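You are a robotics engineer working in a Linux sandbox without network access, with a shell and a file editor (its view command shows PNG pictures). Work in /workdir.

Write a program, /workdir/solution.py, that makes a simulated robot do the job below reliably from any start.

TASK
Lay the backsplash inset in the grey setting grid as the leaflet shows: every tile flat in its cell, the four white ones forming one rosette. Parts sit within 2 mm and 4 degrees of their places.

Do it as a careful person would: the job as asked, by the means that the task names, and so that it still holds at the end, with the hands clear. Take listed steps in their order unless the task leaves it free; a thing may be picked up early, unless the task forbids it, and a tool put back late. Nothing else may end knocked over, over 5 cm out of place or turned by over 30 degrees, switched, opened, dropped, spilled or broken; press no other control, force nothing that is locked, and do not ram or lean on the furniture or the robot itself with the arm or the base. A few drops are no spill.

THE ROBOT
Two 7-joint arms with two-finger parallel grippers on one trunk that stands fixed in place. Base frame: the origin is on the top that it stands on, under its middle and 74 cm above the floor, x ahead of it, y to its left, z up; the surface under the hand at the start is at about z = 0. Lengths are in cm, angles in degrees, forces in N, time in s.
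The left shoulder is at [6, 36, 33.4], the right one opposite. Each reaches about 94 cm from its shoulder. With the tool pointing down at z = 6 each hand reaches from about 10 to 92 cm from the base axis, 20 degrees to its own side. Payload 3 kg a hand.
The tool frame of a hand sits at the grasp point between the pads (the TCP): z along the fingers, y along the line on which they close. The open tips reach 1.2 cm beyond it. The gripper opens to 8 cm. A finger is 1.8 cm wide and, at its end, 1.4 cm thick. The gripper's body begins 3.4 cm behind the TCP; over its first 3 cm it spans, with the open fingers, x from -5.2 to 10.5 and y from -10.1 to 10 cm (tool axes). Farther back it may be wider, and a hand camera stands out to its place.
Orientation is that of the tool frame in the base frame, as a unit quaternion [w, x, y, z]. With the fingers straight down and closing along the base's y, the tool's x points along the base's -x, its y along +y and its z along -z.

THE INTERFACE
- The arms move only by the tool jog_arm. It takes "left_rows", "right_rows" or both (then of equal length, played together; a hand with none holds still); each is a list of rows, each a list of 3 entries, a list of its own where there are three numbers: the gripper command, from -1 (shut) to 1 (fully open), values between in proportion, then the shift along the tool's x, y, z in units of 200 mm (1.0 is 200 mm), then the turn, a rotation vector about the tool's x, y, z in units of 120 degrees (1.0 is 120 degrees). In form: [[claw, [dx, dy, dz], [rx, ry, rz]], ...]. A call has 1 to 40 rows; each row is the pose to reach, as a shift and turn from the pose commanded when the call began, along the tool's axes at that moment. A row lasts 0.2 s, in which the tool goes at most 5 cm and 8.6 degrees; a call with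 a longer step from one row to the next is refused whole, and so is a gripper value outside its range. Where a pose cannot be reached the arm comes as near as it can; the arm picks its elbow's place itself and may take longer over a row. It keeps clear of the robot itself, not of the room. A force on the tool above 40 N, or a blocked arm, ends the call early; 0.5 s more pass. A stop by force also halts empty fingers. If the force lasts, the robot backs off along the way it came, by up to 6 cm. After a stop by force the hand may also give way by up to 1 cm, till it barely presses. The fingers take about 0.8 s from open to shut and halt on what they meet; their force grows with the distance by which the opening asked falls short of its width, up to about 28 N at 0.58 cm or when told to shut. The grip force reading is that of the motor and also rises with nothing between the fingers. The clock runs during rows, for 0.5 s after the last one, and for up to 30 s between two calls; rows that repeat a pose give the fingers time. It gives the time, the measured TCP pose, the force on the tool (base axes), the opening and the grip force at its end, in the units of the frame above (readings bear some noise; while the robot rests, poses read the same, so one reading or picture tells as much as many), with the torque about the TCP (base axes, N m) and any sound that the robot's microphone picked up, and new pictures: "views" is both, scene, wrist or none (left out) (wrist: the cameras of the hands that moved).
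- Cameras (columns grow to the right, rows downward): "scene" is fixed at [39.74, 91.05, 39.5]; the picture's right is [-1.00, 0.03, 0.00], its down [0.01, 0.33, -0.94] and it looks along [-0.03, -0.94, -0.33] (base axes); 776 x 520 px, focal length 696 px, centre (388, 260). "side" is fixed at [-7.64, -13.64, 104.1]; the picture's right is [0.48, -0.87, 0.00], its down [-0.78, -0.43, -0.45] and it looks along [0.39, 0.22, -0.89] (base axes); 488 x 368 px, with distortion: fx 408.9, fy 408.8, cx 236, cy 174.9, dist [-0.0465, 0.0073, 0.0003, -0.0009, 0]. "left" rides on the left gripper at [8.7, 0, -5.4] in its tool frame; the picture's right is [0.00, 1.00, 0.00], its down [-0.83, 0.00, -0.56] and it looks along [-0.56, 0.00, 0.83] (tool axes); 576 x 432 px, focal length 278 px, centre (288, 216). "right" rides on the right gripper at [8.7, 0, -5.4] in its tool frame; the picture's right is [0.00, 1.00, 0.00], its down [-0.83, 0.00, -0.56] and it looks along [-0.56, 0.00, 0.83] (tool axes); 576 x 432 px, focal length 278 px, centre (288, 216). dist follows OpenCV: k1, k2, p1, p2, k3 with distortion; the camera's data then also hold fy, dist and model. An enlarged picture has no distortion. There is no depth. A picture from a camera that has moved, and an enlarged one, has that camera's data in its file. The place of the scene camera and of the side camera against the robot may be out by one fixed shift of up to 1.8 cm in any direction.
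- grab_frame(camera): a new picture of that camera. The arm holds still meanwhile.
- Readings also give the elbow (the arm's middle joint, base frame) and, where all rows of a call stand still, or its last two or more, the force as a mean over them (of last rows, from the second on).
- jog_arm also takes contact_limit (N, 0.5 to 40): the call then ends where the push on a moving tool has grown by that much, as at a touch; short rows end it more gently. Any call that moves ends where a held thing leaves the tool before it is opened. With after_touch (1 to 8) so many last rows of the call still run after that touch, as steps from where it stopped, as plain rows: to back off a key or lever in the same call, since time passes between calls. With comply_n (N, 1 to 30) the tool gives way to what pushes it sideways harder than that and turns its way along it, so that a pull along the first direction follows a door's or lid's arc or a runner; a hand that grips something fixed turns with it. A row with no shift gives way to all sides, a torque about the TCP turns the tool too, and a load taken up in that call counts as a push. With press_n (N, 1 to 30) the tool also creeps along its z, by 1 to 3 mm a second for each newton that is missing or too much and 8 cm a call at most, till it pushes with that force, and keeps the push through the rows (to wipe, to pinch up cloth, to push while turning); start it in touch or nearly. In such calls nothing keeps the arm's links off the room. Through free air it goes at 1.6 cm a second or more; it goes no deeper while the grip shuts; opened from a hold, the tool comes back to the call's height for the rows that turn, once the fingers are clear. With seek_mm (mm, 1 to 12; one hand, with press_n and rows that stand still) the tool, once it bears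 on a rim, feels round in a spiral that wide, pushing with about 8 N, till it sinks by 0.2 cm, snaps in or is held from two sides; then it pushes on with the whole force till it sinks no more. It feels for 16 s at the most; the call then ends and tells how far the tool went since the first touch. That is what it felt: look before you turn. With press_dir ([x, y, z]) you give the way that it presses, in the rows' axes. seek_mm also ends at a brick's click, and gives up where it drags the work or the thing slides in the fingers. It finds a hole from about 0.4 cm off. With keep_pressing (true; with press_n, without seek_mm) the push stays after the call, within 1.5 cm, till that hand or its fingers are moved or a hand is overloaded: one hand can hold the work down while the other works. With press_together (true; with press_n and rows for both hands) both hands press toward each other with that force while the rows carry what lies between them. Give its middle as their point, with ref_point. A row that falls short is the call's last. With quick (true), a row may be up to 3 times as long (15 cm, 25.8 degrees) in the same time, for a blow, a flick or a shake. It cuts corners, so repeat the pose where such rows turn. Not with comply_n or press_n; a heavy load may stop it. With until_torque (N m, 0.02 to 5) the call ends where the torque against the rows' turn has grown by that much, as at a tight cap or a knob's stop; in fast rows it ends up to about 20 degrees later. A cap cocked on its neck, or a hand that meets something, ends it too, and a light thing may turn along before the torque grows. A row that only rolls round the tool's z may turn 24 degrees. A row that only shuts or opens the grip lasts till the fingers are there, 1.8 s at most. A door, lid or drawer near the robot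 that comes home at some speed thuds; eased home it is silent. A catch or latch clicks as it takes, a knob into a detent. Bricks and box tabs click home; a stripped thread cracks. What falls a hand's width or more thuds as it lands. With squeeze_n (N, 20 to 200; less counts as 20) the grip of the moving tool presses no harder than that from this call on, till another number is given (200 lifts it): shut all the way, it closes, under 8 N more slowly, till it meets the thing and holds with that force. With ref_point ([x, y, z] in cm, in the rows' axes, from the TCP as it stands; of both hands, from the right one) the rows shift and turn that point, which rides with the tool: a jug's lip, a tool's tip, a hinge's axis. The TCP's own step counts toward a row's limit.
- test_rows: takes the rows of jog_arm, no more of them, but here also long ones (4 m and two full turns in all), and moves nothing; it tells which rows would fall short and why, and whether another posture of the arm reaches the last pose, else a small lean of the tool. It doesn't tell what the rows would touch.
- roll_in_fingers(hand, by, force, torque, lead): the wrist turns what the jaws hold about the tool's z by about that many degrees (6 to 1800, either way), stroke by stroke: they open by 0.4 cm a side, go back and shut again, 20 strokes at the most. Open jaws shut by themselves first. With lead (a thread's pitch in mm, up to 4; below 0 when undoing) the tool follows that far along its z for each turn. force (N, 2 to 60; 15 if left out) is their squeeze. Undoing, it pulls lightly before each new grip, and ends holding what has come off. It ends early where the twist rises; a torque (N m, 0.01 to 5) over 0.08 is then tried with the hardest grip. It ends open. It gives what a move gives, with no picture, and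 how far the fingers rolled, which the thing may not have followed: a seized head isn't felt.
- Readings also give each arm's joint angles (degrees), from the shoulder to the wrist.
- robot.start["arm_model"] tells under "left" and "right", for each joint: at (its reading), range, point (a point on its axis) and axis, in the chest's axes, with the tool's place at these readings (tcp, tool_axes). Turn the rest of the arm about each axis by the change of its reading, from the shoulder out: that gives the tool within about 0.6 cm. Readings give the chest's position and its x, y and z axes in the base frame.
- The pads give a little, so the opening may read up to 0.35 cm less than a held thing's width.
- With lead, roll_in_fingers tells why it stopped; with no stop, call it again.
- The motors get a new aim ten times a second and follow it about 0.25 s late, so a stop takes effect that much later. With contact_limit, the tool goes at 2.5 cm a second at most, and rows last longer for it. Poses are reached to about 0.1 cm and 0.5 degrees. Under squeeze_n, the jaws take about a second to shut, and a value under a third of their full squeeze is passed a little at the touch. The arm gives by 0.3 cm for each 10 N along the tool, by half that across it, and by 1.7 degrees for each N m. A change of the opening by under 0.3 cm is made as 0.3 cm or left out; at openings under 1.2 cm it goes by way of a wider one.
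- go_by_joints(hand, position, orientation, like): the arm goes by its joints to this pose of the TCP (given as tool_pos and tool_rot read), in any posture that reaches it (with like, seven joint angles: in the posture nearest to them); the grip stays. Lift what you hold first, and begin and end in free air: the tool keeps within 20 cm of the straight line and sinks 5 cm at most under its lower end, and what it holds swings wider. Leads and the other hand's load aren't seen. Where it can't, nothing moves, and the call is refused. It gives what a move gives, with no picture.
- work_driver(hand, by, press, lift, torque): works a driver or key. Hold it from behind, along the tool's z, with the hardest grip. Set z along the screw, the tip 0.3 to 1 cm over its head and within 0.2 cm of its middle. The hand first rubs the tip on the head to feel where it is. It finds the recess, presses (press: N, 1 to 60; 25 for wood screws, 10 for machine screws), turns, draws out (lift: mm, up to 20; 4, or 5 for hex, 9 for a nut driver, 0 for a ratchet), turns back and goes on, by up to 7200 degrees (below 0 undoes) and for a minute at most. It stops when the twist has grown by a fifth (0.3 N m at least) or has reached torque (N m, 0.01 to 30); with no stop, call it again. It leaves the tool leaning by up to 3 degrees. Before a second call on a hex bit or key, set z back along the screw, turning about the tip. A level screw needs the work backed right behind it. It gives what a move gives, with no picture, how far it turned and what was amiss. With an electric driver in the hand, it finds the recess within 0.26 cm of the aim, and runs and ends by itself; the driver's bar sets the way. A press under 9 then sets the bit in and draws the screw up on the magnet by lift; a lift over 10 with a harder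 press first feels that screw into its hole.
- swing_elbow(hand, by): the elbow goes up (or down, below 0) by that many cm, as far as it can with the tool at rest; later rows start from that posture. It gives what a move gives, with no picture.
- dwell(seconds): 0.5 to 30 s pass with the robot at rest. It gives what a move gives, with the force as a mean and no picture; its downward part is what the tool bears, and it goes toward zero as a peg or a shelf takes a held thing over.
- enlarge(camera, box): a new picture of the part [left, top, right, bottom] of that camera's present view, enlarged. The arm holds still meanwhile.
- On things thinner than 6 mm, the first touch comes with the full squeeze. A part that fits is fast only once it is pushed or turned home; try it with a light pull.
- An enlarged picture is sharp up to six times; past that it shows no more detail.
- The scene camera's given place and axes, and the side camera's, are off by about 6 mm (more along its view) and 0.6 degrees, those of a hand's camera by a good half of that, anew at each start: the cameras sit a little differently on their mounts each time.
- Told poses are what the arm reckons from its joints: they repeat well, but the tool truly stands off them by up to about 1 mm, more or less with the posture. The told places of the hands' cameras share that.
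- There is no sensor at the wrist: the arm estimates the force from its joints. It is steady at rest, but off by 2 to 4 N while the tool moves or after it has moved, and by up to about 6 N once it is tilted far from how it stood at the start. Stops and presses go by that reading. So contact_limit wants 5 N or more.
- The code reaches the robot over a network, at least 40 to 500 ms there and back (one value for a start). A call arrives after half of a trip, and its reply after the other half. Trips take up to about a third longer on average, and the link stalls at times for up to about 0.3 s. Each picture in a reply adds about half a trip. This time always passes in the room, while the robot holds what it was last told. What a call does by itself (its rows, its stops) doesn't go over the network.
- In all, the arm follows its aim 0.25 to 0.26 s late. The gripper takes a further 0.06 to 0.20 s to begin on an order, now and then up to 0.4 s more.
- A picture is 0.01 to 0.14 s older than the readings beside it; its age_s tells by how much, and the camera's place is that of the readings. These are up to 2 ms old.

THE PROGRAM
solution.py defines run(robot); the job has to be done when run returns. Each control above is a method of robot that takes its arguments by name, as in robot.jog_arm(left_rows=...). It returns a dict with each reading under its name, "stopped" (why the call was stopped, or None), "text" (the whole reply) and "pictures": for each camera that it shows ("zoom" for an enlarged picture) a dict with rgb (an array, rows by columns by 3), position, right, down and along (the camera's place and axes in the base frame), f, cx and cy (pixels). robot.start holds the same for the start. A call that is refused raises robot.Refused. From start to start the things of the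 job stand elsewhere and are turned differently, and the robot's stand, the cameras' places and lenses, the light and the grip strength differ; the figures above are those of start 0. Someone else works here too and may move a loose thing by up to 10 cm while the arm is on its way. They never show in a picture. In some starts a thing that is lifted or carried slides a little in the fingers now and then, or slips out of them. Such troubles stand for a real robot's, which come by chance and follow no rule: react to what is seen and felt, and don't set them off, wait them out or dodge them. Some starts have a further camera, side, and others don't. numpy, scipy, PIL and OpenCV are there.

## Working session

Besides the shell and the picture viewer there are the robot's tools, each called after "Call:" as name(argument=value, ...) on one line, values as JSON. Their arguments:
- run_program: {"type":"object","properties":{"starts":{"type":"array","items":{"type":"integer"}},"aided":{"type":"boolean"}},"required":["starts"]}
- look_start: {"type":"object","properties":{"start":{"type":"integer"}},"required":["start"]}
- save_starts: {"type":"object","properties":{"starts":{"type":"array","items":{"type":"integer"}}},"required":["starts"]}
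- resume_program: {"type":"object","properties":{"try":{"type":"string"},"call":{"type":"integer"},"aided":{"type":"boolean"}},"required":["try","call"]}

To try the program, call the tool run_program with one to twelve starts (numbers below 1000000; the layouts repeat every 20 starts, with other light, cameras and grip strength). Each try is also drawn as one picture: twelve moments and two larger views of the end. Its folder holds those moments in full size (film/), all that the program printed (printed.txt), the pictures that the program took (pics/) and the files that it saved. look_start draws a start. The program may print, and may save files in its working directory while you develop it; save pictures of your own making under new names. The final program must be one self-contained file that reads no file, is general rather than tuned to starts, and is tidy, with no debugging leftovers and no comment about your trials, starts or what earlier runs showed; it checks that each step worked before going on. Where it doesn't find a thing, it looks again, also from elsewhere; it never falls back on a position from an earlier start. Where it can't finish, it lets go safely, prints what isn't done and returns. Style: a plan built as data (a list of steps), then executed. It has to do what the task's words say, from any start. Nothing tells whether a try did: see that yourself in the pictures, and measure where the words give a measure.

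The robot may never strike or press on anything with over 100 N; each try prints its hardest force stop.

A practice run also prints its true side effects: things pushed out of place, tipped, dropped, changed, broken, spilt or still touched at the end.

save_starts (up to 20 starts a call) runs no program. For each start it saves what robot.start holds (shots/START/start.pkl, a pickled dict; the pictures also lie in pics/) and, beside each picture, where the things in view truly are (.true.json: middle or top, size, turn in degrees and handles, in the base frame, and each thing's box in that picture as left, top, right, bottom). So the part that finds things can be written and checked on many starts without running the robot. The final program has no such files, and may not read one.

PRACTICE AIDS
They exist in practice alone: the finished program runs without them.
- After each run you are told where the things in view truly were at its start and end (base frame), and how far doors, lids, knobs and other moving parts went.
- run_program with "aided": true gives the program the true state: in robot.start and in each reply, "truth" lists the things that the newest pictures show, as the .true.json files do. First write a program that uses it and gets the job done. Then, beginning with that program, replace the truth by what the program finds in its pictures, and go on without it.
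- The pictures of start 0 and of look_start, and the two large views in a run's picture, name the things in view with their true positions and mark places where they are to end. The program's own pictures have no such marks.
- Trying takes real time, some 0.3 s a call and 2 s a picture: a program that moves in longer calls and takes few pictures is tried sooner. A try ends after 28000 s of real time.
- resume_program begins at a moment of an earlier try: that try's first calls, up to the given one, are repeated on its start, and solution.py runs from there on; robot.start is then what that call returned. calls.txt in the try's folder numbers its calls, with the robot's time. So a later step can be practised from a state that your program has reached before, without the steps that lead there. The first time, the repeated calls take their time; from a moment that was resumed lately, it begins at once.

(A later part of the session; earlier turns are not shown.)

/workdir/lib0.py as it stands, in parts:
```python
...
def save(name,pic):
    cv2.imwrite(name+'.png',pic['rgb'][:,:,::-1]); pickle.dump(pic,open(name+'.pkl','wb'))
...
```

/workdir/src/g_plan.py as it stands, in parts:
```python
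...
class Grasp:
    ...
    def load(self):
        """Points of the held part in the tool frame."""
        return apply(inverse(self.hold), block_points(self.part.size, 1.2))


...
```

```bash
cd /workdir && sed -n 300,570p src/h_job.py; cat hooks.py; cat exp8.py; cat mkstate.py; cat lg.sh
```

```text
        return sum(apart(frame, tried) < 1 and angle_between(frame, tried) < 10 for tried in self.tried)

    def reluctance(self, grasp):
        """A cost for changing hands, and for grasps that have been tried before."""
        return 3 * (self.arms[grasp.hand] is not self.arm) + 6 * self.tries(grasp.tool)

    # Getting parts to where they can be taken.

    def shift(self, part):
        """Move a part to a place from which it can be laid, or turned over if it has toppled."""
        def handy(moved):
            if part.rolled:
                return any(turnovers(self.table, moved, [part]))
            return can_lay(self.table, moved, self.empty_cells(part.kind)[0], [part])

        options = sorted((grasp for grasp in grasps(self.table, part, "shift") if self.tries(grasp.tool) < 3),
                         key=lambda grasp: grasp.cost + self.reluctance(grasp))
        return any(self.move_part(grasp, (spot for spot in free_spots(self.table, grasp) if apart(spot, part.frame) > 1
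                                          and handy(part.at(spot)))) for grasp in options[:10])

    def turn_over(self, part):
        """Give a toppled tile a quarter turn on its way to lying face up, and see how it came to lie."""
        options = sorted(turnovers(self.table, part), key=lambda option: option[0].cost + self.reluctance(option[0]))
        if not any(self.move_part(grasp, free_spots(self.table, grasp, lean))
                   for grasp, lean in options if self.tries(grasp.tool) < 2):
            return False
        self.look_round(part.frame[:3, 3])
        return True

    def tip_over(self, grasp):
        """Set down a trim that is held foot up, and nudge it over onto its side."""
        start, finish = (pose((0, across, 0.5)) @ grasp.hold for across in (-2.6, -1.2))
        self.set_down(spot for spot in free_spots(self.table, grasp, room=2.5)
                      if self.table.hand_gap(spot @ start, 0, [grasp.part]) > 0.3)
        self.stroke(grasp.part.frame @ start, grasp.part.frame @ finish)

    def stand_up(self, grasp):
        """Set down a trim that is held on its side, and roll it upright over the edge of its foot."""
        def way_at(frame, side):
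            return next(filter(arm.reaches, tippings(self.table, arm.hand, trim, frame, side)), None)

        arm, trim = self.arm, grasp.part
        self.set_down(spot for spot in free_spots(self.table, grasp, room=1.8) if way_at(spot, 1) and way_at(spot, -1))
        for over, edge, *pull in filter(None, (way_at(trim.frame, side) for side in (1, -1))):
            if self.sound([over], edge[2, 3] - 0.4) > edge[2, 3] - 0.12:
                offset = (raised(arm.aim, arm.tool[2, 3]) - edge)[:3, 3]
                arm.move(*(shifted(tool, offset) for tool in pull), step=0.12)
                return

    def move_part(self, grasp, spots):
        """Take a part to the first of these places that the arm can bring it to.  Returns whether there was one."""
        for spot in itertools.islice(spots, 3):
            if self.can_move(grasp, spot):
                self.pick(grasp)
                self.set_down(itertools.chain([spot], spots))
                return True
        return False

    def slide(self, part):
        """Push a part that the fingers cannot get round into the open, with them or with a trim."""
        rakes = {}
        for trim in self.table.loose("trim") if part.kind != "trim" else ():
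            for rake in grasps(self.table, trim, "rake"):
                rake.cost += self.reluctance(rake)
                key = (rake.hand, round(rake.hold[2, 0], 2), rake.hold[0, 3] * rake.hold[1, 1] > 0)
                rakes[key] = min(rake, rakes.get(key, rake), key=lambda grasp: grasp.cost)
        for push in itertools.islice(pushes(self.table, part, [None, *rakes.values()]), 25):
            above = shifted(push.start, (0, 0, 3))
            if self.tries(push.start) > 1:
                continue
            self.use(push.hand)
            if push.rake:
                carry = next(routes(self.table, push.hand, push.rake.tool, above, push.rake.width, push.rake), None)
                if not carry or not self.way_to(push.rake.above(5), push.rake.opening,
                                                [push.rake.tool, *carry, push.start, push.finish]):
                    continue
                self.pick(push.rake)
            elif not self.way_to(above, 0, [push.start, push.finish]):
                continue
            self.stroke(push.start, push.finish)
            part.frame = push.result
            self.set_aside()
            self.look_round(part.frame[:3, 3])
            return True
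        return False

    def stroke(self, start, finish):
        """Come down at the start, push on to the finish and lift off."""
        arm = self.arm
        self.travel(shifted(start, (0, 0, 3)), 0)
        self.tried.append(start)
        if not arm.feel(start):
            arm.feel(finish, limit=12, step=0.5)
        back = start[:3, 3] - finish[:3, 3]
        arm.move(shifted(arm.aim, 0.4 * back / np.linalg.norm(back) + (0, 0, 0.4)), shifted(arm.aim, (0, 0, 4)), step=1)

    # Laying.

    def cell(self, kind, quarter, hand=None):
        """A cell's pose, as this hand or the working one has to aim at it."""
        x, y, yaw = CELL[kind]
        grid = self.arms[hand].grid if hand else (self.arm or self.table).grid
        return grid @ flat_pose(0, 0, 0, 90 * quarter) @ flat_pose(x, y, FLOOR_Z, yaw)

    def empty_cells(self, kind):
        cells = [self.cell(kind, quarter) for quarter in range(4)]
        return [cell for cell in cells if not self.table.filled(cell)]

    def first_empty(self, last):
        """The first cell in the order of laying, up to this one, that is not filled."""
        return next((place for place in PLACES[:PLACES.index(last) + 1]
                     if not self.table.filled(self.cell(*place))), None)

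    def lay(self, *place):
        """Do the next thing toward filling this cell, and before it any earlier one that has turned out empty."""
        if self.first_empty(place):
            kind, quarter = self.first_empty(place)
            strays, parts = self.table.strays, self.table.loose(kind)
            if strays:
                if not any(map(self.rescue, strays)):
                    self.look_round(strays[0].frame[:3, 3])
            elif not (self.carry_in(parts, quarter) or any(map(self.shift, parts)) or any(map(self.slide, parts))):
                self.take_stock()
        return not self.first_empty(place)

    def carry_in(self, parts, quarter):
        """Lay the handiest of these parts in its cell.  Returns whether any could be taken."""
        options, known = [], {}
        for part in parts:
            for grasp in grasps(self.table, part, "lay"):
                key = (grasp.hand, grasp.hold.tobytes())
                if key not in known:
                    known[key] = releases(self.table, grasp, self.cell(part.kind, quarter, grasp.hand))[:3]
                options += [(grasp.cost + cost + self.reluctance(grasp), grasp, frame)
                            for cost, frame in known[key] if self.tries(grasp.tool) < 3]
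        for _, grasp, frame in sorted(options, key=lambda option: option[0])[:16]:
            if self.can_move(grasp, frame):
                self.pick(grasp, measure=True)
                self.carry(frame)
                check_hold(grasp, self.arm.look())
                self.put(frame)
                self.confirm(grasp.part, flat_pose(*frame[:2, 3], FLOOR_Z, yaw_of(frame)))
                return True
        return False

    def touch(self, part):
        """Let the shut fingers down on a part in the grid.  Returns how much higher it is than a seated one."""
        def cost(tool):
            room = self.table.hand_gap(shifted(tool, (0, 0, -1)), 0, [part])
            return angle_between(tool, self.arm.aim) + 500 * apart(tool, pose(over)) + 5000 * max(0.25 - room, 0)

        seated = FLOOR_Z + part.size[2] + TIP
        over = apply(part.frame, (0, 0, part.size[2])) + (0, 0, TIP + 1.3)
        tools = [pose(over, tool_axes(yaw_of(part.frame) + spin)) @ pose((0, aside, 0))
                 for spin in range(0, 360, 180 if part.kind == "trim" else 90) for aside in (0, 0.4, -0.4)]
        return self.sound(sorted(tools, key=cost), seated - 0.45) - seated

    def confirm(self, part, cell):
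        """Make sure by touch that the part lies flat on the floor of its cell."""
        part.frame, part.laid = cell, False
        if abs(self.touch(part)) > SEATED:
            raise Trouble(f"the {part.kind} part does not lie flat in its cell")
        part.laid = True

    def rescue(self, part):
        """Ease a stray part into the empty cell that it lies at, or else take it back to the table."""
        def distance(cell):
            corners = block_points(part.size)[::2]
            return np.linalg.norm((apply(cell, corners) - apply(part.frame, corners))[:, :2], axis=1).max()

        if part.rolled:
            return self.turn_over(part) or self.shift(part)
        cell = min((cell @ flat_pose(0, 0, 0, spin) for cell in self.empty_cells(part.kind)
                    for spin in range(0, 360, PERIOD[part.kind])), key=distance)
        on_a_tile = part.frame[2, 3] > FLOOR_Z + 0.85
        if (on_a_tile or distance(cell) > 1 or self.tries(cell) > 1) and self.shift(part):
            return True
        if distance(cell) > 3.5 or self.tries(cell) > 5:
            return False
        self.tried.append(cell)
        if self.touch(part) > SEATED:
            top = apply(part.frame, (0, 0, SIZE[part.kind][2]))
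            level = flat_pose(*top[:2], FLOOR_Z, yaw_of(part.frame))
            self.arm.drag([cell @ pose((*offset, 0)) @ inverse(level) @ self.arm.aim for offset in WIGGLE])
        self.confirm(part, cell)
        return True

    def inspect(self):
        """Look the inset over, feel the parts that look amiss, and fill any cell that turns out empty."""
        if not self.lay(*PLACES[-1]):
            return False
        views = next(self.close_views(self.table.grid[:3, 3]), [])
        for part in self.table.parts:
            frame, share = fit_part(part, views, FLAT, lowest=0.6)
            if share < 0.3 or apart(frame, part.frame) > 0.3:
                self.confirm(part, part.frame)
        return True


def parking(hand):
    return pose((40, 52 * SIDE[hand], 48), tool_axes())


def standby(hand):
    return pose((32, 3 * SIDE[hand], 30), tool_axes())


def fit_held(part, view, sunk=False):
    """Fit a part between the pads: it can be off along them, and if it has sunk also down and round their axis."""
    along, across = np.abs(view.tool[:3, :2].T @ part.frame[:3, :3])
    if sunk:
        return fit_part(part, [view], np.r_[0.12 * along + (0, 0, 0.3), 3 * across] + 0.01, (0.5, 0.25, 0.12, 0.08))
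    return fit_part(part, [view], np.r_[0.3 * along, 0, 0, 0] + 0.01, (0.25, 0.12, 0.08))


def measure_hold(grasp, view):
    """Note how a part sits in the fingers that have just squared and centred it on the table."""
    square = view.tool @ inverse(grasp.hold)
    along = direction(tool_yaw(view.tool))
    square = flat_pose(*square[:2, 3], 0, yaw_of(square))
    square = shifted(square, along * ((grasp.part.frame - square)[:3, 3] @ along))
    frame, share = fit_held(grasp.part.at(square), view)
    grasp.hold, grasp.seen_well = inverse(frame if share > 0.3 else square) @ view.tool, share > 0.6


def check_hold(grasp, view):
    """See whether the part has slid in the fingers since it was taken, and if so how it sits now."""
    kind, expected = grasp.part.kind, view.tool @ inverse(grasp.hold)
    if not grasp.fits(view.opening):
        raise Trouble(f"the {kind} part has turned in the fingers")
    frame, share = fit_held(grasp.part.at(expected), view)
    if grasp.seen_well and (share < 0.3 or apart(frame, expected) > (0.25 if kind == "trim" else 0.12)):
        frame, share = fit_held(grasp.part.at(expected), view, sunk=True)
        if share < 0.5:
            raise Trouble(f"the {kind} part has slid in the fingers")
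        grasp.hold = inverse(frame) @ view.tool


# ---------------------------------------------------------------- the plan

@dataclass
class Step:
    name: str
    action: object
    arguments: tuple = ()


def build_plan():
    """The steps of the job; the parts go in by kinds, in the order of the leaflet."""
    return [Step("raise the hands", Job.raise_hands),
            *(Step(f"find the grid with the {hand} hand", Job.get_bearings, (hand,)) for hand in SIDE),
            Step("find the parts", Job.take_stock),
            *(Step(f"lay {kind} {quarter + 1}", Job.lay, (kind, quarter)) for kind, quarter in PLACES),
            Step("look the inset over", Job.inspect),
            Step("clear the hands", Job.park)]


def run(robot):
    job, plan = Job(robot), build_plan()
    for done, step in enumerate(plan):
        if not job.carry_out(step):
            job.carry_out(plan[-1])
            print("Not done:", ", ".join(step.name for step in plan[done:-1] or plan[-1:]))
            return
    print("The inset is laid.")


# ---- development hooks
import pickle, inspect, time
np.set_printoptions(precision=3, suppress=True, linewidth=200)
_N = [0]; _JOB = [None]; _LOG = open('log.txt', 'w')
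def log(*a): print(*a, file=_LOG, flush=True)
_init = Job.__init__
def _jinit(self, robot): _init(self, robot); _JOB[0] = self
Job.__init__ = _jinit
def _save(arm, v, label):
    j = _JOB[0]; _N[0] += 1
    pic = dict(rgb=v.rgb.astype(np.uint8), f=v.f, cx=v.centre[0], cy=v.centre[1], position=v.told[:3, 3], right=v.told[:3, 0], down=v.told[:3, 1],
               along=v.told[:3, 2], opening=v.opening, tcp=v.tool[:3, 3], mount=arm.mount, grid=arm.grid, hand=arm.hand, step=_STEP[0], point=_PT[0], t=arm.reading['t'], arms={h: (a.mount, a.grid) for h, a in j.arms.items()},
               truth=arm.reading.get('truth'), held=j.held and (j.held.part.kind, j.held.hold, j.held.part.frame),
               parts=[(p.kind, p.frame, p.laid, p.rolled) for p in j.table.parts], leaflet=j.table.leaflet)
    pickle.dump(pic, open(f'v{_N[0]:03d}_{label}.pkl', 'wb')); log(f'  pic {_N[0]} {label}')
_look = Arm.look
def _alook(self):
    v = _look(self); st = inspect.stack()
    _save(self, v, next(s.function for s in st[1:] if s.function not in ('close_views', 'w', '<listcomp>', '<genexpr>'))); return v
Arm.look = _alook
_play = Arm.play
def _aplay(self, poses, **o):
    r = _play(self, poses, **o)
    if r or o.get('contact_limit') or o.get('press_n') or 'sound' in self.reading['text'] or 'thud' in self.reading['text']:
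        log(f"  play t={self.reading['t']} {inspect.stack()[2].function} goal {poses[-1][:3,3]} at {self.tool[:3,3]} F {self.read('ft_force')} op {self.read('opening')} q {np.round(self.read('joint angles')).astype(int).tolist()} stop: {r}")
    for l in self.reading['text'].split('\n'):
        if l and not l.startswith(('stops so far','t:','left_','right_','chest','pic','stopped')) and 'camera' not in l and 'joints allow' not in l: log('    text', l[:200])
    return r
Arm.play = _aplay
_reaches = Arm.reaches
def _areaches(self, goals):
    r = _reaches(self, goals)
    if not r:
        poses = self.path(goals); keep = np.unique(np.round(np.linspace(len(poses) - 1, 0, 40)).astype(int))
        try: t = self.robot.test_rows(**self.rows([poses[i] for i in keep]))['text']
        except self.robot.Refused as e: t = str(e)
        log('  unreachable', self.hand, [(g[:3, 3].round().tolist(), round(wrist_twist(self.hand, g)), round(arm_span(self.hand, g))) for g in goals], len(keep), t[:300].replace('\n', ' | '))
    return r
Arm.reaches = _areaches
_fit = fit_part
def fit_part(part, views, *a, **k):
    kind, frame = part.kind, part.frame
    f, s = _fit(part, views, *a, **k); d = inverse(frame) @ f
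    who = inspect.stack()[1].function
    if who == 'fit_held': who = inspect.stack()[2].function
    if who not in ('face_up', 'toppled', 'still_there'): log(f'  fit {who} {kind} at {f[:3,3]} d {d[:3,3]} rot {Rotation.from_matrix(d[:3,:3]).as_rotvec(degrees=True)} share {s:.2f}')
    return f, s
_STEP = [None]; _PT = [None]
def _trace(name):
    f = getattr(Job, name)
    def w(self, *a, **k):
        if name == 'lay': _STEP[0] = a
        t = max(arm.reading['t'] for arm in self.arms.values())
        def show(x):
            if isinstance(x, Grasp): return f'{x.hand} {x.part.kind} {x.part.frame[:3,3]} yaw {tool_yaw(x.tool):.0f} hold {x.hold[:3,3]} tilt {180-tilt_of(x.hold):.0f} w {x.width} op {x.opening:.1f}'
            if isinstance(x, Part): return f'{x.kind} {x.frame[:3,3]}'
            if isinstance(x, Push): return f'{x.hand} rake {bool(x.rake)} {x.start[:3,3]} -> {x.finish[:3,3]} result {x.result[:2,3]}'
            if isinstance(x, np.ndarray) and x.shape == (4, 4): return f'{x[:3,3]} yaw {yaw_of(x):.1f} tilt {tilt_of(x):.1f}'
            return str(x)[:60].replace('\n', ' ')
        log(f'{t:.0f}s {name}', *map(show, a))
        if name == 'search': _PT[0] = a[0]
        try:
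            r = f(self, *a, **k)
            if name in ('touch', 'sound'): log(f'  {name} gives {r:.2f}')
            return r
        except Trouble as e: log(f'  TROUBLE in {name}: {e}'); raise
        finally:
            if name in ('take_stock', 'search'): log('  parts', [(p.kind[:3], p.frame[:3, 3].round(1).tolist()) for p in self.table.loose()]); log('  astray', [(p.kind[:3], p.frame[:3, 3].round(1).tolist(), round(yaw_of(p.frame)), round(tilt_of(p.frame)), p.rolled) for p in self.table.parts if p.astray], 'missing', {k: self.table.missing(k) for k in SIZE if self.table.missing(k)})
    setattr(Job, name, w)
for _n in ('lay', 'pick', 'put', 'shift', 'slide', 'stroke', 'recover', 'take_stock', 'look_round', 'get_bearings', 'rescue', 'inspect', 'set_aside', 'search', 'touch', 'turn_over', 'stand_up', 'sound', 'tip_over'):
    if hasattr(Job, _n): _trace(_n)

_assume = Arm.assume
def _aassume(self, goal, posture):
    q = np.round(self.read('joint angles')).astype(int).tolist(); t = self.reading['t']
    _assume(self, goal, posture)
    log(f"  assume {self.hand} {q} -> {np.round(self.read('joint angles')).astype(int).tolist()} t={self.reading['t']}")
Arm.assume = _aassume
_move = Arm.move
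def _amove(self, *goals, **k):
    try: _move(self, *goals, **k)
    except Trouble as e:
        log(f"  MISS {self.hand} goal {goals[-1][:3,3]} by {(self.tool-goals[-1])[:3,3]} {angle_between(self.tool, goals[-1]):.1f} deg F {self.read('ft_force')} op {self.read('opening')} q {np.round(self.read('joint angles')).astype(int).tolist()}"); raise
Arm.move = _amove

def tilt_of(frame):
    return np.degrees(np.arccos(np.clip(frame[2, 2], -1, 1)))

def run(robot):
    job = _restore(robot)
    for step in build_plan()[4:]:
        if not job.carry_out(step): print('failed', step.name); break
    r = robot.grab_frame(camera='scene')
    print([(t['name'][:3], t['centre'], t['tilt']) for t in r.get('truth', []) if t['tilt'] > 1 or t['name'][:3] == 'gre'])
# mkstate.py run picno -> tmp/state.py ; prints the call number
import sys,glob,pickle,numpy as np
run,n=sys.argv[1],int(sys.argv[2])
fs=sorted(glob.glob(f'runs/{run}/v*.pkl')); P=[pickle.load(open(f,'rb')) for f in fs]
p=P[n-1]; arms=p.get('arms') or {q['hand']:(q['mount'],q['grid']) for q in P[:n] if q['grid'] is not None}
if len(arms)<2: arms={q['hand']:(q['mount'],q['grid']) for q in P if q['grid'] is not None}
A=lambda x:f'np.array({np.round(x,6).tolist()})'
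s='''
def _restore(robot):
    robot.start = robot.dwell(seconds=0.5); job = Job(robot)
'''
for h,(m,g) in arms.items(): s+=f"    job.arms['{h}'].mount, job.arms['{h}'].grid = {A(m)}, {A(g)}\n"
s+=f"    job.arm = job.arms['{p['hand']}']; job.table.grid = job.arm.grid; job.table.leaflet = {A(p['leaflet'])}\n"
for k,f,l,*r in p['parts']: s+=f"    job.table.parts.append(Part('{k}', {A(f)}, {l}, {(r+[0])[0]}))\n"
s+="    return job\n"
open('tmp/state.py','w').write(s)
print(fs[n-1],p['step'],p.get('t'))
if 't' in p: print([l for l in open(f'runs/{run}/calls.txt') if abs(float(l.split()[1])-p['t'])<0.35])
#!/bin/bash
# compact log
grep -v -e '^  pic' -e 'joints allow' -e 'head pan' -e unreachable -e '  parts' -e 'play.*stop: None' runs/$1/log.txt | sed -E 's/ +/ /g; s/\[ /[/g; s/([0-9]\.[0-9][0-9])[0-9]/\1/g; s/ rot \[-?0\. -?0\./ rot [/; s/; the commanded.*//' | cut -c1-${2:-170}
```

```bash
cd /workdir && ./lg.sh 052_start17 200 | grep -v -e 'fit ' -e 'assume' | awk '{print NR": "$0}' | tail -n 130 | cut -c1-190
```

```text
276: 1329s slide trim [43.02 -19.76 -0.00]
277: 1329s slide trim [40.52 -21.06 -0.00]
278: 1329s take_stock
279:  astray [] missing {}
280: 1381s lay trim 2
281: 1381s shift trim [43.02 -19.75 -0.00]
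282: 1381s shift trim [40.53 -21.05 -0.00]
283: 1381s slide trim [43.02 -19.75 -0.00]
284: 1381s slide trim [40.53 -21.05 -0.00]
285: 1381s take_stock
286:  astray [] missing {}
287: 1432s lay trim 2
288: 1432s shift trim [43.02 -19.75 0.00]
289: 1432s shift trim [40.53 -21.07 -0.00]
290: 1432s slide trim [43.02 -19.75 0.00]
291: 1432s slide trim [40.53 -21.07 -0.00]
292: 1432s take_stock
293:  astray [] missing {}
294: 1485s lay trim 2
295: 1485s shift trim [43.02 -19.75 -0.00]
296: 1485s shift trim [40.52 -21.08 -0.00]
297: 1485s slide trim [43.02 -19.75 -0.00]
298: 1485s slide trim [40.52 -21.08 -0.00]
299: 1485s take_stock
300:  astray [] missing {}
301: 1537s lay trim 2
302: 1537s shift trim [43.01 -19.75 -0.00]
303: 1537s shift trim [40.52 -21.05 -0.00]
304: 1537s slide trim [43.01 -19.75 -0.00]
305: 1537s slide trim [40.52 -21.05 -0.00]
306: 1537s take_stock
307:  astray [] missing {}
308: 1588s lay trim 2
309: 1588s shift trim [43.02 -19.73 -0.00]
310: 1588s shift trim [40.52 -21.08 -0.00]
311: 1588s slide trim [43.02 -19.73 -0.00]
312: 1588s slide trim [40.52 -21.08 -0.00]
313: 1588s take_stock
314:  astray [] missing {}
315: 1640s lay trim 2
316: 1640s shift trim [43.02 -19.75 0.00]
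317: 1640s shift trim [40.52 -21.06 -0.00]
318: 1640s slide trim [43.02 -19.75 0.00]
319: 1640s slide trim [40.52 -21.06 -0.00]
320: 1640s take_stock
321:  astray [] missing {}
322: 1691s lay trim 2
323: 1691s shift trim [43.02 -19.77 -0.00]
324: 1691s shift trim [40.52 -21.08 -0.00]
325: 1691s slide trim [43.02 -19.77 -0.00]
326: 1691s slide trim [40.52 -21.08 -0.00]
327: 1691s take_stock
328:  astray [] missing {}
329: 1742s lay trim 2
330: 1742s shift trim [43.01 -19.74 -0.00]
331: 1742s shift trim [40.51 -21.08 -0.00]
332: 1742s slide trim [43.01 -19.74 -0.00]
333: 1742s slide trim [40.51 -21.08 -0.00]
334: 1742s take_stock
335:  astray [] missing {}
336: 1794s lay trim 2
337: 1794s shift trim [43.03 -19.75 -0.00]
338: 1794s shift trim [40.54 -21.08 -0.00]
339: 1794s slide trim [43.03 -19.75 -0.00]
340: 1794s slide trim [40.54 -21.08 -0.00]
341: 1794s take_stock
342:  astray [] missing {}
343: 1846s lay trim 2
344: 1846s shift trim [43.01 -19.76 -0.00]
345: 1846s shift trim [40.51 -21.06 -0.00]
346: 1846s slide trim [43.01 -19.76 -0.00]
347: 1846s slide trim [40.51 -21.06 -0.00]
348: 1846s take_stock
349:  astray [] missing {}
350: 1898s lay trim 2
351: 1898s shift trim [43.02 -19.75 -0.00]
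352: 1898s shift trim [40.52 -21.08 -0.00]
353: 1898s slide trim [43.02 -19.75 -0.00]
354: 1898s slide trim [40.52 -21.08 -0.00]
355: 1898s take_stock
356:  astray [] missing {}
357: 1951s lay trim 2
358: 1951s shift trim [43.03 -19.73 -0.00]
359: 1951s shift trim [40.53 -21.08 -0.00]
360: 1951s slide trim [43.03 -19.73 -0.00]
361: 1951s slide trim [40.53 -21.08 -0.00]
362: 1951s take_stock
363:  astray [] missing {}
364: 2003s lay trim 2
365: 2003s shift trim [43.02 -19.74 -0.00]
366: 2003s shift trim [40.52 -21.06 -0.00]
367: 2003s slide trim [43.02 -19.74 -0.00]
368: 2003s slide trim [40.52 -21.06 -0.00]
369: 2003s take_stock
370:  astray [] missing {}
371: 2055s lay trim 2
372: 2055s shift trim [43.02 -19.74 -0.00]
373: 2055s shift trim [40.52 -21.04 -0.00]
374: 2055s slide trim [43.02 -19.74 -0.00]
375: 2055s slide trim [40.52 -21.04 -0.00]
376: 2055s take_stock
377:  astray [] missing {}
378: 2107s lay trim 2
379: 2107s shift trim [43.03 -19.75 0. ]
380: 2107s shift trim [40.54 -21.07 -0.00]
381: 2107s slide trim [43.03 -19.75 0. ]
382: 2107s slide trim [40.54 -21.07 -0.00]
383: 2107s take_stock
384:  astray [] missing {}
385: 2159s lay trim 2
386: 2159s shift trim [43.01 -19.76 -0.00]
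387: 2159s shift trim [40.51 -21.06 -0.00]
388: 2159s slide trim [43.01 -19.76 -0.00]
389: 2159s slide trim [40.51 -21.06 -0.00]
390: 2159s take_stock
391:  astray [] missing {}
392: 2210s lay trim 2
393: 2210s shift trim [43.02 -19.76 0. ]
394: 2210s shift trim [40.53 -21.07 -0.00]
395: 2210s slide trim [43.02 -19.76 0. ]
396: 2210s slide trim [40.53 -21.07 -0.00]
397: 2210s take_stock
398:  astray [] missing {}
399: 2263s lay trim 2
400: 2263s shift trim [43.01 -19.74 -0.00]
401: 2263s shift trim [40.52 -21.06 -0.00]
402: 2263s slide trim [43.01 -19.74 -0.00]
403: 2263s slide trim [40.52 -21.06 -0.00]
404: 2263s take_stock
405:  astray [] missing {}
```

```bash
cd /workdir; cat t_220.py; cat t_map.py; cat t_rakes.py
```

```text
import pickle,glob,sys,numpy as np,importlib.util,time
src=''.join(open(f).read() for f in sorted(glob.glob('src/*.py')))
exec(src)
np.set_printoptions(precision=2,suppress=True,linewidth=200)
p=pickle.load(open(sorted(glob.glob('runs/040_start117/v*.pkl'))[-1],'rb'))
def table_with(red):
    t=Table(); t.grid=p['grid']; t.leaflet=p['leaflet']
    t.parts=[Part(k,f,True) for k,f,l,r in p['parts'] if k!='trim']
    t.parts.remove([q for q in t.parts if q.kind=='red'][-1])
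    t.parts+=[Part('trim',flat_pose(*a)) for a in ((42.8,31.3,0,-91),(52.5,23.7,0,-67),(40.8,-20.5,0,-89),(45,-22,0,-90))]
    part=Part('red',flat_pose(red[0],red[1],0,red[2]))
    return t,part
def plan(t,part,only=None):
    rakes={}
    for trim in t.loose('trim'):
        if only and apart(trim.frame,flat_pose(*only,0,0))>1: continue
        for rake in grasps(t,trim,'rake'):
            key=(rake.hand,round(rake.hold[2,0],2),rake.hold[0,3]*rake.hold[1,1]>0)
            rakes[key]=min(rake,rakes.get(key,rake),key=lambda g:g.cost)
    return pushes(t,part,[None,*rakes.values()])
def show(push,part):
    if push.rake:
        a,b=(x@inverse(push.rake.hold) for x in (push.start,push.finish))
        s=np.sign(-push.rake.hold[0,3]); tips=[apply(x,(s*8.6,0,0)) for x in (a,b)]
        along=a[:3,0]*s; ov=(tips[0]-part.frame[:3,3])@along
        print(push.hand,'rake tip',tips[0],'->',tips[1],'points',round(heading(along)),'move',round(heading(tips[1]-tips[0])),'overlap',round(ov,1),'end',push.result[:2,3],round(yaw_of(push.result)),'tool',push.start[:3,3],push.finish[:3,3])
    else: print(push.hand,'fingers',push.start[:3,3],push.finish[:3,3],'end',push.result[:2,3])
if __name__=='__main__':
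    for red in ((17.1,38.7,-94),(14.2,29.3,45),(10,26.5,-172)):
        t,part=table_with(red); print(red,'has_room',t.has_room(part),'gap',t.gap(part.points(1.2)))
        t.parts.append(part); t0=time.time()
        print(' slides',[(round(c,1),f,e[:2,3].round(1).tolist()) for c,f,e in sorted(slides(t,part,'lay'),key=lambda x:x[0])][:12])
        for q in itertools.islice(plan(t,part),5): show(q,part)
        print(time.time()-t0)
import os; os.environ['OMP_NUM_THREADS']='1'; os.environ['OPENBLAS_NUM_THREADS']='1'
import sys
exec(open('t_220.py').read().split("if __name__")[0])
seed,limit=int(sys.argv[1]),float(sys.argv[2]); rng=np.random.default_rng(seed); t00=time.time(); out=[]
while time.time()-t00<limit:
    kind=rng.choice(['red','red','rosette','blue']); side=rng.choice([1,-1]) if kind!='red' else 1
    x,y,yaw=rng.uniform(6,22),rng.uniform(20,40)*side,rng.uniform(0,180)
    t,part=table_with((x,y,yaw)); part=Part(str(kind),part.frame)
    pts=part.points(1.2); g=t.gap(pts)
    if g<0.0 or t.borders(pts)<0: continue
    t.parts.append(part)
    if any(grasps(t,part,'shift')): continue
    t0=time.time(); q=next(plan(t,part),None)
    ov=None
    if q and q.rake:
        a=q.start@inverse(q.rake.hold); s=np.sign(-q.rake.hold[0,3]); ov=(apply(a,(s*8.6,0,0))-part.frame[:3,3])@(a[:3,0]*s)
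    out.append((str(kind),x,y,yaw,g,q is not None,ov,time.time()-t0))
pickle.dump(out,open(f'tmp/map{seed}.pkl','wb'))
import glob,re,numpy as np,ast
num=r'-?\d+\.?\d*'
vec=lambda s:np.array([float(x) for x in re.findall(num,s)])
for f in sorted(glob.glob('runs/*/log.txt')):
    L=open(f).read().split('\n')
    for i,l in enumerate(L):
        m=re.match(r'\d+s slide (\w+) \[(.*?)\]',l)
        if not m or m[1]=='trim': continue
        kind,p0=m[1],vec(m[2])[:2]
        st=None
        for k in range(i+1,min(i+120,len(L))):
            if re.match(r'\d+s slide',L[k]): break
            if st is None and re.match(r'\d+s stroke',L[k]): st=L[k]; continue
            if st and L[k].startswith('  parts'):
                parts=[np.array(p[:2]) for kk,p in ast.literal_eval(L[k][8:]) if kk==kind[:3]]
                vs=[vec(v)[:2] for v in re.findall(r'\[(.*?)\]',st)]
                mv=vs[1]-vs[0]; res=vs[2] if len(vs)>2 else p0+mv*(1-0.6/np.linalg.norm(mv))
                if parts:
                    q=min(parts,key=lambda q:np.linalg.norm(q-res)); d=q-p0
                    h=lambda v:round(np.degrees(np.arctan2(v[1],v[0])))
                    yaw=re.search(r'yaw (\S+)',st)
                    print(f.split('/')[1],kind,p0.round(1),'plan',res.round(1),'got',q,'move',h(mv),'went',h(d),'miss',round(np.linalg.norm(q-res),1),'rake' if 'True' in st else '', yaw[1] if yaw else '')
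                else: print(f.split('/')[1],kind,p0,'plan',res,'not found')
                break
```

```bash
cd /workdir && ./lg.sh 052_start17 200 | grep -v -e 'fit ' -e 'assume' | awk '{print NR": "$0}' | sed -n 100,278p | cut -c1-200
```

```text
100: 555s touch yellow [27.68 1.19 1.5 ]
101: 555s sound [array([[-0. , 1. , 0. , 27.68 ], [1. , 0 3.269999999999996
102:  play t=561.4 sound goal [27.68 1.21 3.27 ] at [27.67 1.22 3.73] F [-1.0, 0.3, 0.1] op 0.0 q [-15, 43, 60, 145, -77, 38, 20] stop: stopped in row 10 (left hand): the force on the tool changed by 
103:  sound gives 3.73
104:  touch gives 0.01
105: 561s lay yellow 3
106: 561s shift yellow [15.36 -27.55 -0.00]
107: 561s pick left yellow [15.36 -27.55 -0.00] yaw -125 hold [-0. -1.23 1.72 ] tilt 26 w 4.8 op 6.1
108: 577s put [23. -24. 0.1] yaw 135.0 tilt 0.0
109: 586s lay yellow 3
110: 586s pick left yellow [23. -24. 0.] yaw -135 hold [0. 0. 1.72] tilt 0 w 4.8 op 6.1
111: 603s put [36.78 -2.75 2.11] yaw -180.0 tilt 0.0
112: 611s touch yellow [36.78 -2.75 1.5 ]
113: 611s sound [array([[-0. , 1. , 0. , 36.78 ], [1. , 0 3.269999999999996
114:  play t=618.3 sound goal [36.85 -2.80 3.27 ] at [36.85 -2.77 3.76] F [-1.6, 0.5, 0.7] op 0.0 q [-13, 50, 58, 130, -70, 43, 7] stop: stopped in row 12 (left hand): the force on the tool changed by
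115:  sound gives 3.76
116:  touch gives 0.04
117: 618s lay red 0
118: 618s pick left red [39.89 24.41 0. ] yaw -5 hold [0. 0. 1.72] tilt 0 w 2.4 op 3.7
119: 638s put [40.72 10.29 2.11] yaw 0.0 tilt 0.0
120: 646s touch red [40.72 10.29 1.5 ]
121: 646s sound [array([[-0. , 1. , 0. , 40.72], [1. , 0 3.269999999999996
122:  play t=652.7 sound goal [40.72 10.24 3.27 ] at [40.7 10.25 3.75] F [1.4, 0.8, 0.8] op 0.0 q [-32, 42, 58, 142, -73, 36, -4] stop: stopped in row 10 (left hand): the force on the tool changed by 
123:  sound gives 3.75
124:  touch gives 0.03
125: 653s lay red 1
126: 671s pick right red [28.07 32.22 0. ] yaw 121 hold [0. 0. 1.72] tilt 0 w 2.4 op 3.7
127: 691s put [27.68 10.29 2.11] yaw -0.0 tilt 0.0
128: 699s touch red [27.68 10.29 1.5 ]
129: 699s sound [array([[-0. , -1. , 0. , 27.68], [-1. , 0 3.269999999999996
130:  play t=705.8 sound goal [27.65 10.32 3.27 ] at [27.66 10.33 3.73] F [0.3, 1.1, -0.6] op 0.0 q [-3, 60, 64, 127, -77, 53, 22] stop: stopped in row 10 (right hand): the force on the tool changed b
131:  sound gives 3.73
132:  touch gives 0.01
133: 706s lay red 2
134: 706s pick right red [26.91 38.56 0. ] yaw -174 hold [0. 0. 1.72] tilt 0 w 2.4 op 3.7
135: 726s put [27.67 -2.75 2.11] yaw -90.0 tilt 0.0
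136: 734s touch red [27.67 -2.75 1.5 ]
137: 734s sound [array([[-0. , -1. , 0. , 27.67], [-1. , 0 3.269999999999996
138:  play t=741.2 sound goal [27.70 -2.72 3.27 ] at [27.64 -2.7 3.73] F [-0.6, 2.3, 0.1] op 0.0 q [-25, 52, 66, 147, -84, 47, 21] stop: stopped in row 11 (right hand): the force on the tool changed b
139:  sound gives 3.73
140:  touch gives 0.01
141: 741s lay red 3
142: 741s shift red [17.57 37.60 -0. ]
143: 741s slide red [17.57 37.60 -0. ]
144: 741s pick right trim [43.85 28.82 -0.00] yaw 90 hold [-4.8 0. 1.52] tilt 0 w 1.4 op 2.7
145: 756s stroke [25.93 43.47 3.73] yaw 20.0 tilt 165.6 [31.08 29.30 3.73] yaw 20.0 tilt 165.6
146:  MISS right goal [25.93 43.47 6.73] by [-0.20 0.05 -0.09] 0.3 deg F [17.0, 12.1, 0.5] op 1.41 q [45, 86, 68, 56, -79, 61, -102]
147:  TROUBLE in stroke: the right arm fell short of its aim
148:  TROUBLE in slide: the right arm fell short of its aim
149:  TROUBLE in lay: the right arm fell short of its aim
150: 762s recover
151: 763s set_aside
152: 770s put [43.83 28.78 0.1 ] yaw 90.1 tilt 0.0
153: 779s look_round [25.73 43.53 6.64]
154: 779s search [25.73 43.53 6.64]
155:  astray [] missing {}
156: 789s lay red 3
157: 789s shift red [17.55 37.53 -0. ]
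158: 789s slide red [17.55 37.53 -0. ]
159: 789s pick right trim [40.47 -19.81 -0.00] yaw 96 hold [-4.8 0. 1.52] tilt 0 w 1.4 op 2.7
160: 809s stroke [26.10 43.47 2.81] yaw 20.0 tilt 167.4 [31.25 29.30 2.81] yaw 20.0 tilt 167.4
161:  MISS right goal [26.10 43.47 5.81] by [0.53 0.08 0.13] 0.3 deg F [15.8, 6.1, -1.8] op 1.85 q [47, 87, 67, 51, -73, 62, -106]
162:  TROUBLE in stroke: the right arm fell short of its aim
163:  TROUBLE in slide: the right arm fell short of its aim
164:  TROUBLE in lay: the right arm fell short of its aim
165: 816s recover
166: 818s set_aside
167: 826s put [40.45 -19.86 0.1 ] yaw 96.2 tilt 0.0
168: 835s look_round [26.64 43.56 5.95]
169: 835s search [26.64 43.56 5.95]
170:  astray [] missing {}
171: 848s lay red 3
172: 848s shift red [17.54 37.51 -0.00]
173: 848s slide red [17.54 37.51 -0.00]
174: 848s pick right trim [45.98 -25.76 -0.00] yaw 76 hold [-4.8 0. 1.52] tilt 0 w 1.4 op 2.7
175: 866s stroke [26.08 43.46 2.81] yaw 20.0 tilt 167.4 [31.24 29.29 2.81] yaw 20.0 tilt 167.4
176:  MISS right goal [26.08 43.46 5.81] by [0.35 0.00 0.05] 0.6 deg F [12.1, 2.0, -0.5] op 2.0 q [47, 85, 65, 52, -71, 60, -106]
177:  TROUBLE in stroke: the right arm fell short of its aim
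178:  TROUBLE in slide: the right arm fell short of its aim
179:  TROUBLE in lay: the right arm fell short of its aim
180: 874s recover
181: 876s set_aside
182: 885s put [45. -27. 0.1] yaw 90.0 tilt 0.0
183: 893s look_round [26.44 43.47 5.87]
184: 893s search [26.44 43.47 5.87]
185:  astray [] missing {}
186: 906s lay red 3
187: 906s shift red [17.54 37.52 -0.00]
188: 906s slide red [17.54 37.52 -0.00]
189: 906s pick right trim [45. -27. 0.] yaw 90 hold [-4.8 0. 1.52] tilt 0 w 1.4 op 2.7
190: 923s stroke [26.09 43.46 2.81] yaw 20.0 tilt 167.4 [31.24 29.30 2.81] yaw 20.0 tilt 167.4
191:  play t=926.0 _amove goal [26.09 43.46 5.81] at [41.64 -18.57 5.62] F [3.3, 1.4, 0.3] op 0.0 q [-50, 36, 62, 150, -74, 32, -32] stop: stopped in row 6 (right hand): the held thing left the tool
192:  MISS right goal [26.09 43.46 5.81] by [15.54 -62.03 -0.19] 91.2 deg F [3.3, 1.4, 0.3] op 0.0 q [-50, 36, 62, 150, -74, 32, -32]
193:  TROUBLE in stroke: the right arm stopped: stopped in row 6 (right hand): the held thing left the tool
194:  TROUBLE in slide: the right arm stopped: stopped in row 6 (right hand): the held thing left the tool
195:  TROUBLE in lay: the right arm stopped: stopped in row 6 (right hand): the held thing left the tool
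196: 926s recover
197: 931s look_round [41.64 -18.57 5.62]
198: 931s search [41.64 -18.57 5.62]
199:  astray [] missing {}
200: 939s lay red 3
201: 939s shift red [17.54 37.52 -0.00]
202: 939s slide red [17.54 37.52 -0.00]
203: 939s pick right trim [52.14 31.31 -0.00] yaw 82 hold [-4.8 0. 1.52] tilt 0 w 1.4 op 2.7
204: 958s stroke [26.09 43.46 2.81] yaw 20.0 tilt 167.4 [31.24 29.30 2.81] yaw 20.0 tilt 167.4
205: 977s set_aside
206: 983s put [52.12 31.34 0.1 ] yaw 82.1 tilt 0.0
207: 992s look_round [22.33 24.37 -0.00]
208: 992s search [22.33 24.37 -0.00]
209:  astray [] missing {}
210: 1003s lay red 3
211: 1003s shift red [17.54 37.54 -0. ]
212: 1003s slide red [17.54 37.54 -0. ]
213: 1024s pick left trim [52.12 31.34 0. ] yaw 82 hold [5.41 0. 1.71] tilt 30 w 1.4 op 2.7
214:  TROUBLE in pick: the trim part is not where it was seen
215:  TROUBLE in slide: the trim part is not where it was seen
216:  TROUBLE in lay: the trim part is not where it was seen
217: 1031s recover
218: 1034s look_round [52.84 36.75 6.74]
219: 1034s search [52.84 36.75 6.74]
220:  astray [] missing {}
221: 1043s lay red 3
222: 1043s shift red [17.54 37.54 -0. ]
223: 1043s slide red [17.54 37.54 -0. ]
224: 1043s pick left trim [51.96 29.68 -0.00] yaw 82 hold [5.41 0. 1.71] tilt 30 w 1.4 op 2.7
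225: 1060s stroke [24.67 47.18 2.93] yaw -140.0 tilt 154.0 [31.67 38.83 2.93] yaw -140.0 tilt 154.0
226: 1077s set_aside
227: 1080s put [39. 30. 0.1] yaw 90.0 tilt 0.0
228:  play t=1084.1 settle goal [38.98 35.44 2.34] at [38.96 35.37 2.72] F [-1.1, -0.4, -0.7] op 1.33 q [-81, 38, 54, 161, -19, 11, 79] stop: stopped in row 3 (left hand): the force on the tool change
229: 1087s look_round [23.97 29.88 -0. ]
230: 1087s search [23.97 29.88 -0. ]
231:  astray [] missing {}
232: 1116s lay red 3
233: 1116s shift red [17.59 37.56 -0.00]
234: 1116s slide red [17.59 37.56 -0.00]
235: 1116s pick right trim [39.03 29.89 -0.00] yaw 90 hold [-4.8 0. 1.52] tilt 0 w 1.4 op 2.7
236: 1130s stroke [27.67 39.62 3.61] yaw -5.0 tilt 172.0 [25.92 19.67 3.61] yaw -5.0 tilt 172.0
237: 1149s set_aside
238: 1154s put [39.04 29.89 0.1 ] yaw 89.9 tilt 0.0
239: 1162s look_round [15.93 18.64 -0.00]
240: 1162s search [15.93 18.64 -0.00]
241:  astray [] missing {}
242: 1174s lay red 3
243: 1174s pick right red [16.19 18.54 -0.00] yaw 86 hold [0. 0. 1.72] tilt 0 w 2.4 op 3.7
244: 1193s put [40.72 -2.75 2.11] yaw 90.0 tilt 0.0
245: 1200s touch red [40.72 -2.75 1.5 ]
246: 1200s sound [array([[-0. , -1. , 0. , 40.72], [-1. , 0 3.269999999999996
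247:  play t=1207.9 sound goal [40.74 -2.71 3.27 ] at [40.73 -2.69 3.72] F [2.3, -0.5, -0.9] op 0.0 q [-23, 51, 60, 133, -73, 44, 1] stop: stopped in row 12 (right hand): the force on the tool changed
248:  sound gives 3.72
249:  touch gives 0.00
250: 1208s lay trim 0
251: 1208s pick right trim [43.85 27.25 -0.00] yaw 90 hold [0. 0. 1.82] tilt 0 w 1.4 op 2.7
252: 1226s put [42.98 4.64 2.01] yaw 90.0 tilt 0.0
253: 1234s touch trim [42.98 4.64 1.5 ]
254: 1234s sound [array([[-0. , -1. , 0. , 42.98], [-1. , 0 3.87
255:  play t=1241.2 sound goal [42.98 4.62 3.87 ] at [42.98 4.7 4.31] F [2.6, 0.5, 2.5] op 0.0 q [-12, 56, 59, 120, -68, 49, 0] stop: stopped in row 11 (right hand): the force on the tool changed by a
256:  sound gives 4.31
257:  touch gives -0.01
258: 1241s lay trim 1
259: 1241s pick right trim [39.04 29.89 0. ] yaw 90 hold [0. 0. 1.82] tilt 0 w 1.4 op 2.7
260: 1261s put [33.33 12.54 2.01] yaw 180.0 tilt 0.0
261: 1269s touch trim [33.33 12.54 1.5 ]
262: 1269s sound [array([[1. , -0. , 0. , 33.33], [-0. , -1 3.87
263:  play t=1275.9 sound goal [33.36 12.55 3.87 ] at [33.37 12.59 4.33] F [0.5, 2.8, 0.7] op 0.0 q [-3, 64, 65, 118, -76, 57, -75] stop: stopped in row 12 (right hand): the force on the tool changed 
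264:  sound gives 4.33
265:  touch gives 0.01
266: 1276s lay trim 2
267: 1276s shift trim [40.49 -21.10 -0.00]
268: 1276s shift trim [43.00 -19.80 -0. ]
269: 1276s slide trim [40.49 -21.10 -0.00]
270: 1276s slide trim [43.00 -19.80 -0. ]
271: 1276s take_stock
272:  astray [] missing {}
273: 1329s lay trim 2
274: 1329s shift trim [43.02 -19.76 -0.00]
275: 1329s shift trim [40.52 -21.06 -0.00]
276: 1329s slide trim [43.02 -19.76 -0.00]
277: 1329s slide trim [40.52 -21.06 -0.00]
278: 1329s take_stock
```

```bash
cd /workdir && ls runs/052_start17 | head -20; ls runs/052_start17 | tail -5; ls runs/052_start17/film; ls runs | tail -20
```

```text
calls.txt
film
film.png
log.txt
pics
printed.txt
solution.py
v001_look_from.pkl
v002_look_from.pkl
v003_look_from.pkl
v004_look_from.pkl
v005_look_from.pkl
v006_get_bearings.pkl
v007_get_bearings.pkl
v008_get_bearings.pkl
v009_look_from.pkl
v010_look_from.pkl
v011_look_from.pkl
v012_look_from.pkl
v013_look_from.pkl
v255_look_from.pkl
v256_look_from.pkl
v257_look_from.pkl
v258_look_from.pkl
v259_look_from.pkl
00_0s.png
01_48s.png
02_130s.png
03_206s.png
04_316s.png
05_608s.png
06_753s.png
07_1038s.png
08_1283s.png
09_1581s.png
10_2165s.png
11_2327s.png
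048_start243
048_start266
048_start289
048_start312
048_start335
048_start358
048_start381
048_start404
048_start427
049_start220
050_start220
051_start220
052_start11
052_start14
052_start17
052_start22
052_start220
052_start26
052_start30
052_start36
```

```bash
cd /workdir && python3 - <<'E'
import pickle,glob,numpy as np
from PIL import Image
fs=sorted(glob.glob('runs/052_start17/v*.pkl'))
ims=[]
for f in fs[-8:]:
    p=pickle.load(open(f,'rb')); ims.append(p['rgb'])
    print(f,p['hand'],p['tcp'].round(1))
p=pickle.load(open(fs[-1],'rb'))
for k,f,l,r in p['parts']:
    if not l: print(k,f[:3,3].round(2),np.degrees(np.arctan2(f[1,0],f[0,0])).round(1))
print(p['leaflet'].round(2))
W=np.vstack([np.hstack(ims[0:3]),np.hstack(ims[3:6])]); Image.fromarray(W).save('tmp/a.png')
E
```

```text
runs/052_start17/v252_look_from.pkl left [37.2 -3.  25.2]
runs/052_start17/v253_look_from.pkl left [ 43.4 -26.   28.9]
runs/052_start17/v254_look_from.pkl left [ 34.2 -22.   22.7]
runs/052_start17/v255_look_from.pkl left [26.7 -8.8 18.8]
runs/052_start17/v256_look_from.pkl right [37.1  3.  25.2]
runs/052_start17/v257_look_from.pkl right [43.4 26.  29. ]
runs/052_start17/v258_look_from.pkl right [34.2 22.  22.7]
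runs/052_start17/v259_look_from.pkl right [26.7  8.8 18.8]
trim [ 43.02 -19.75  -0.  ] 97.5
trim [ 40.52 -21.07  -0.  ] 96.5
[[ 1.000e+00  3.000e-02  0.000e+00  5.111e+01]
 [-3.000e-02  1.000e+00  0.000e+00 -2.100e-01]
 [ 0.000e+00  0.000e+00  1.000e+00  0.000e+00]
 [ 0.000e+00  0.000e+00  0.000e+00  1.000e+00]]
```

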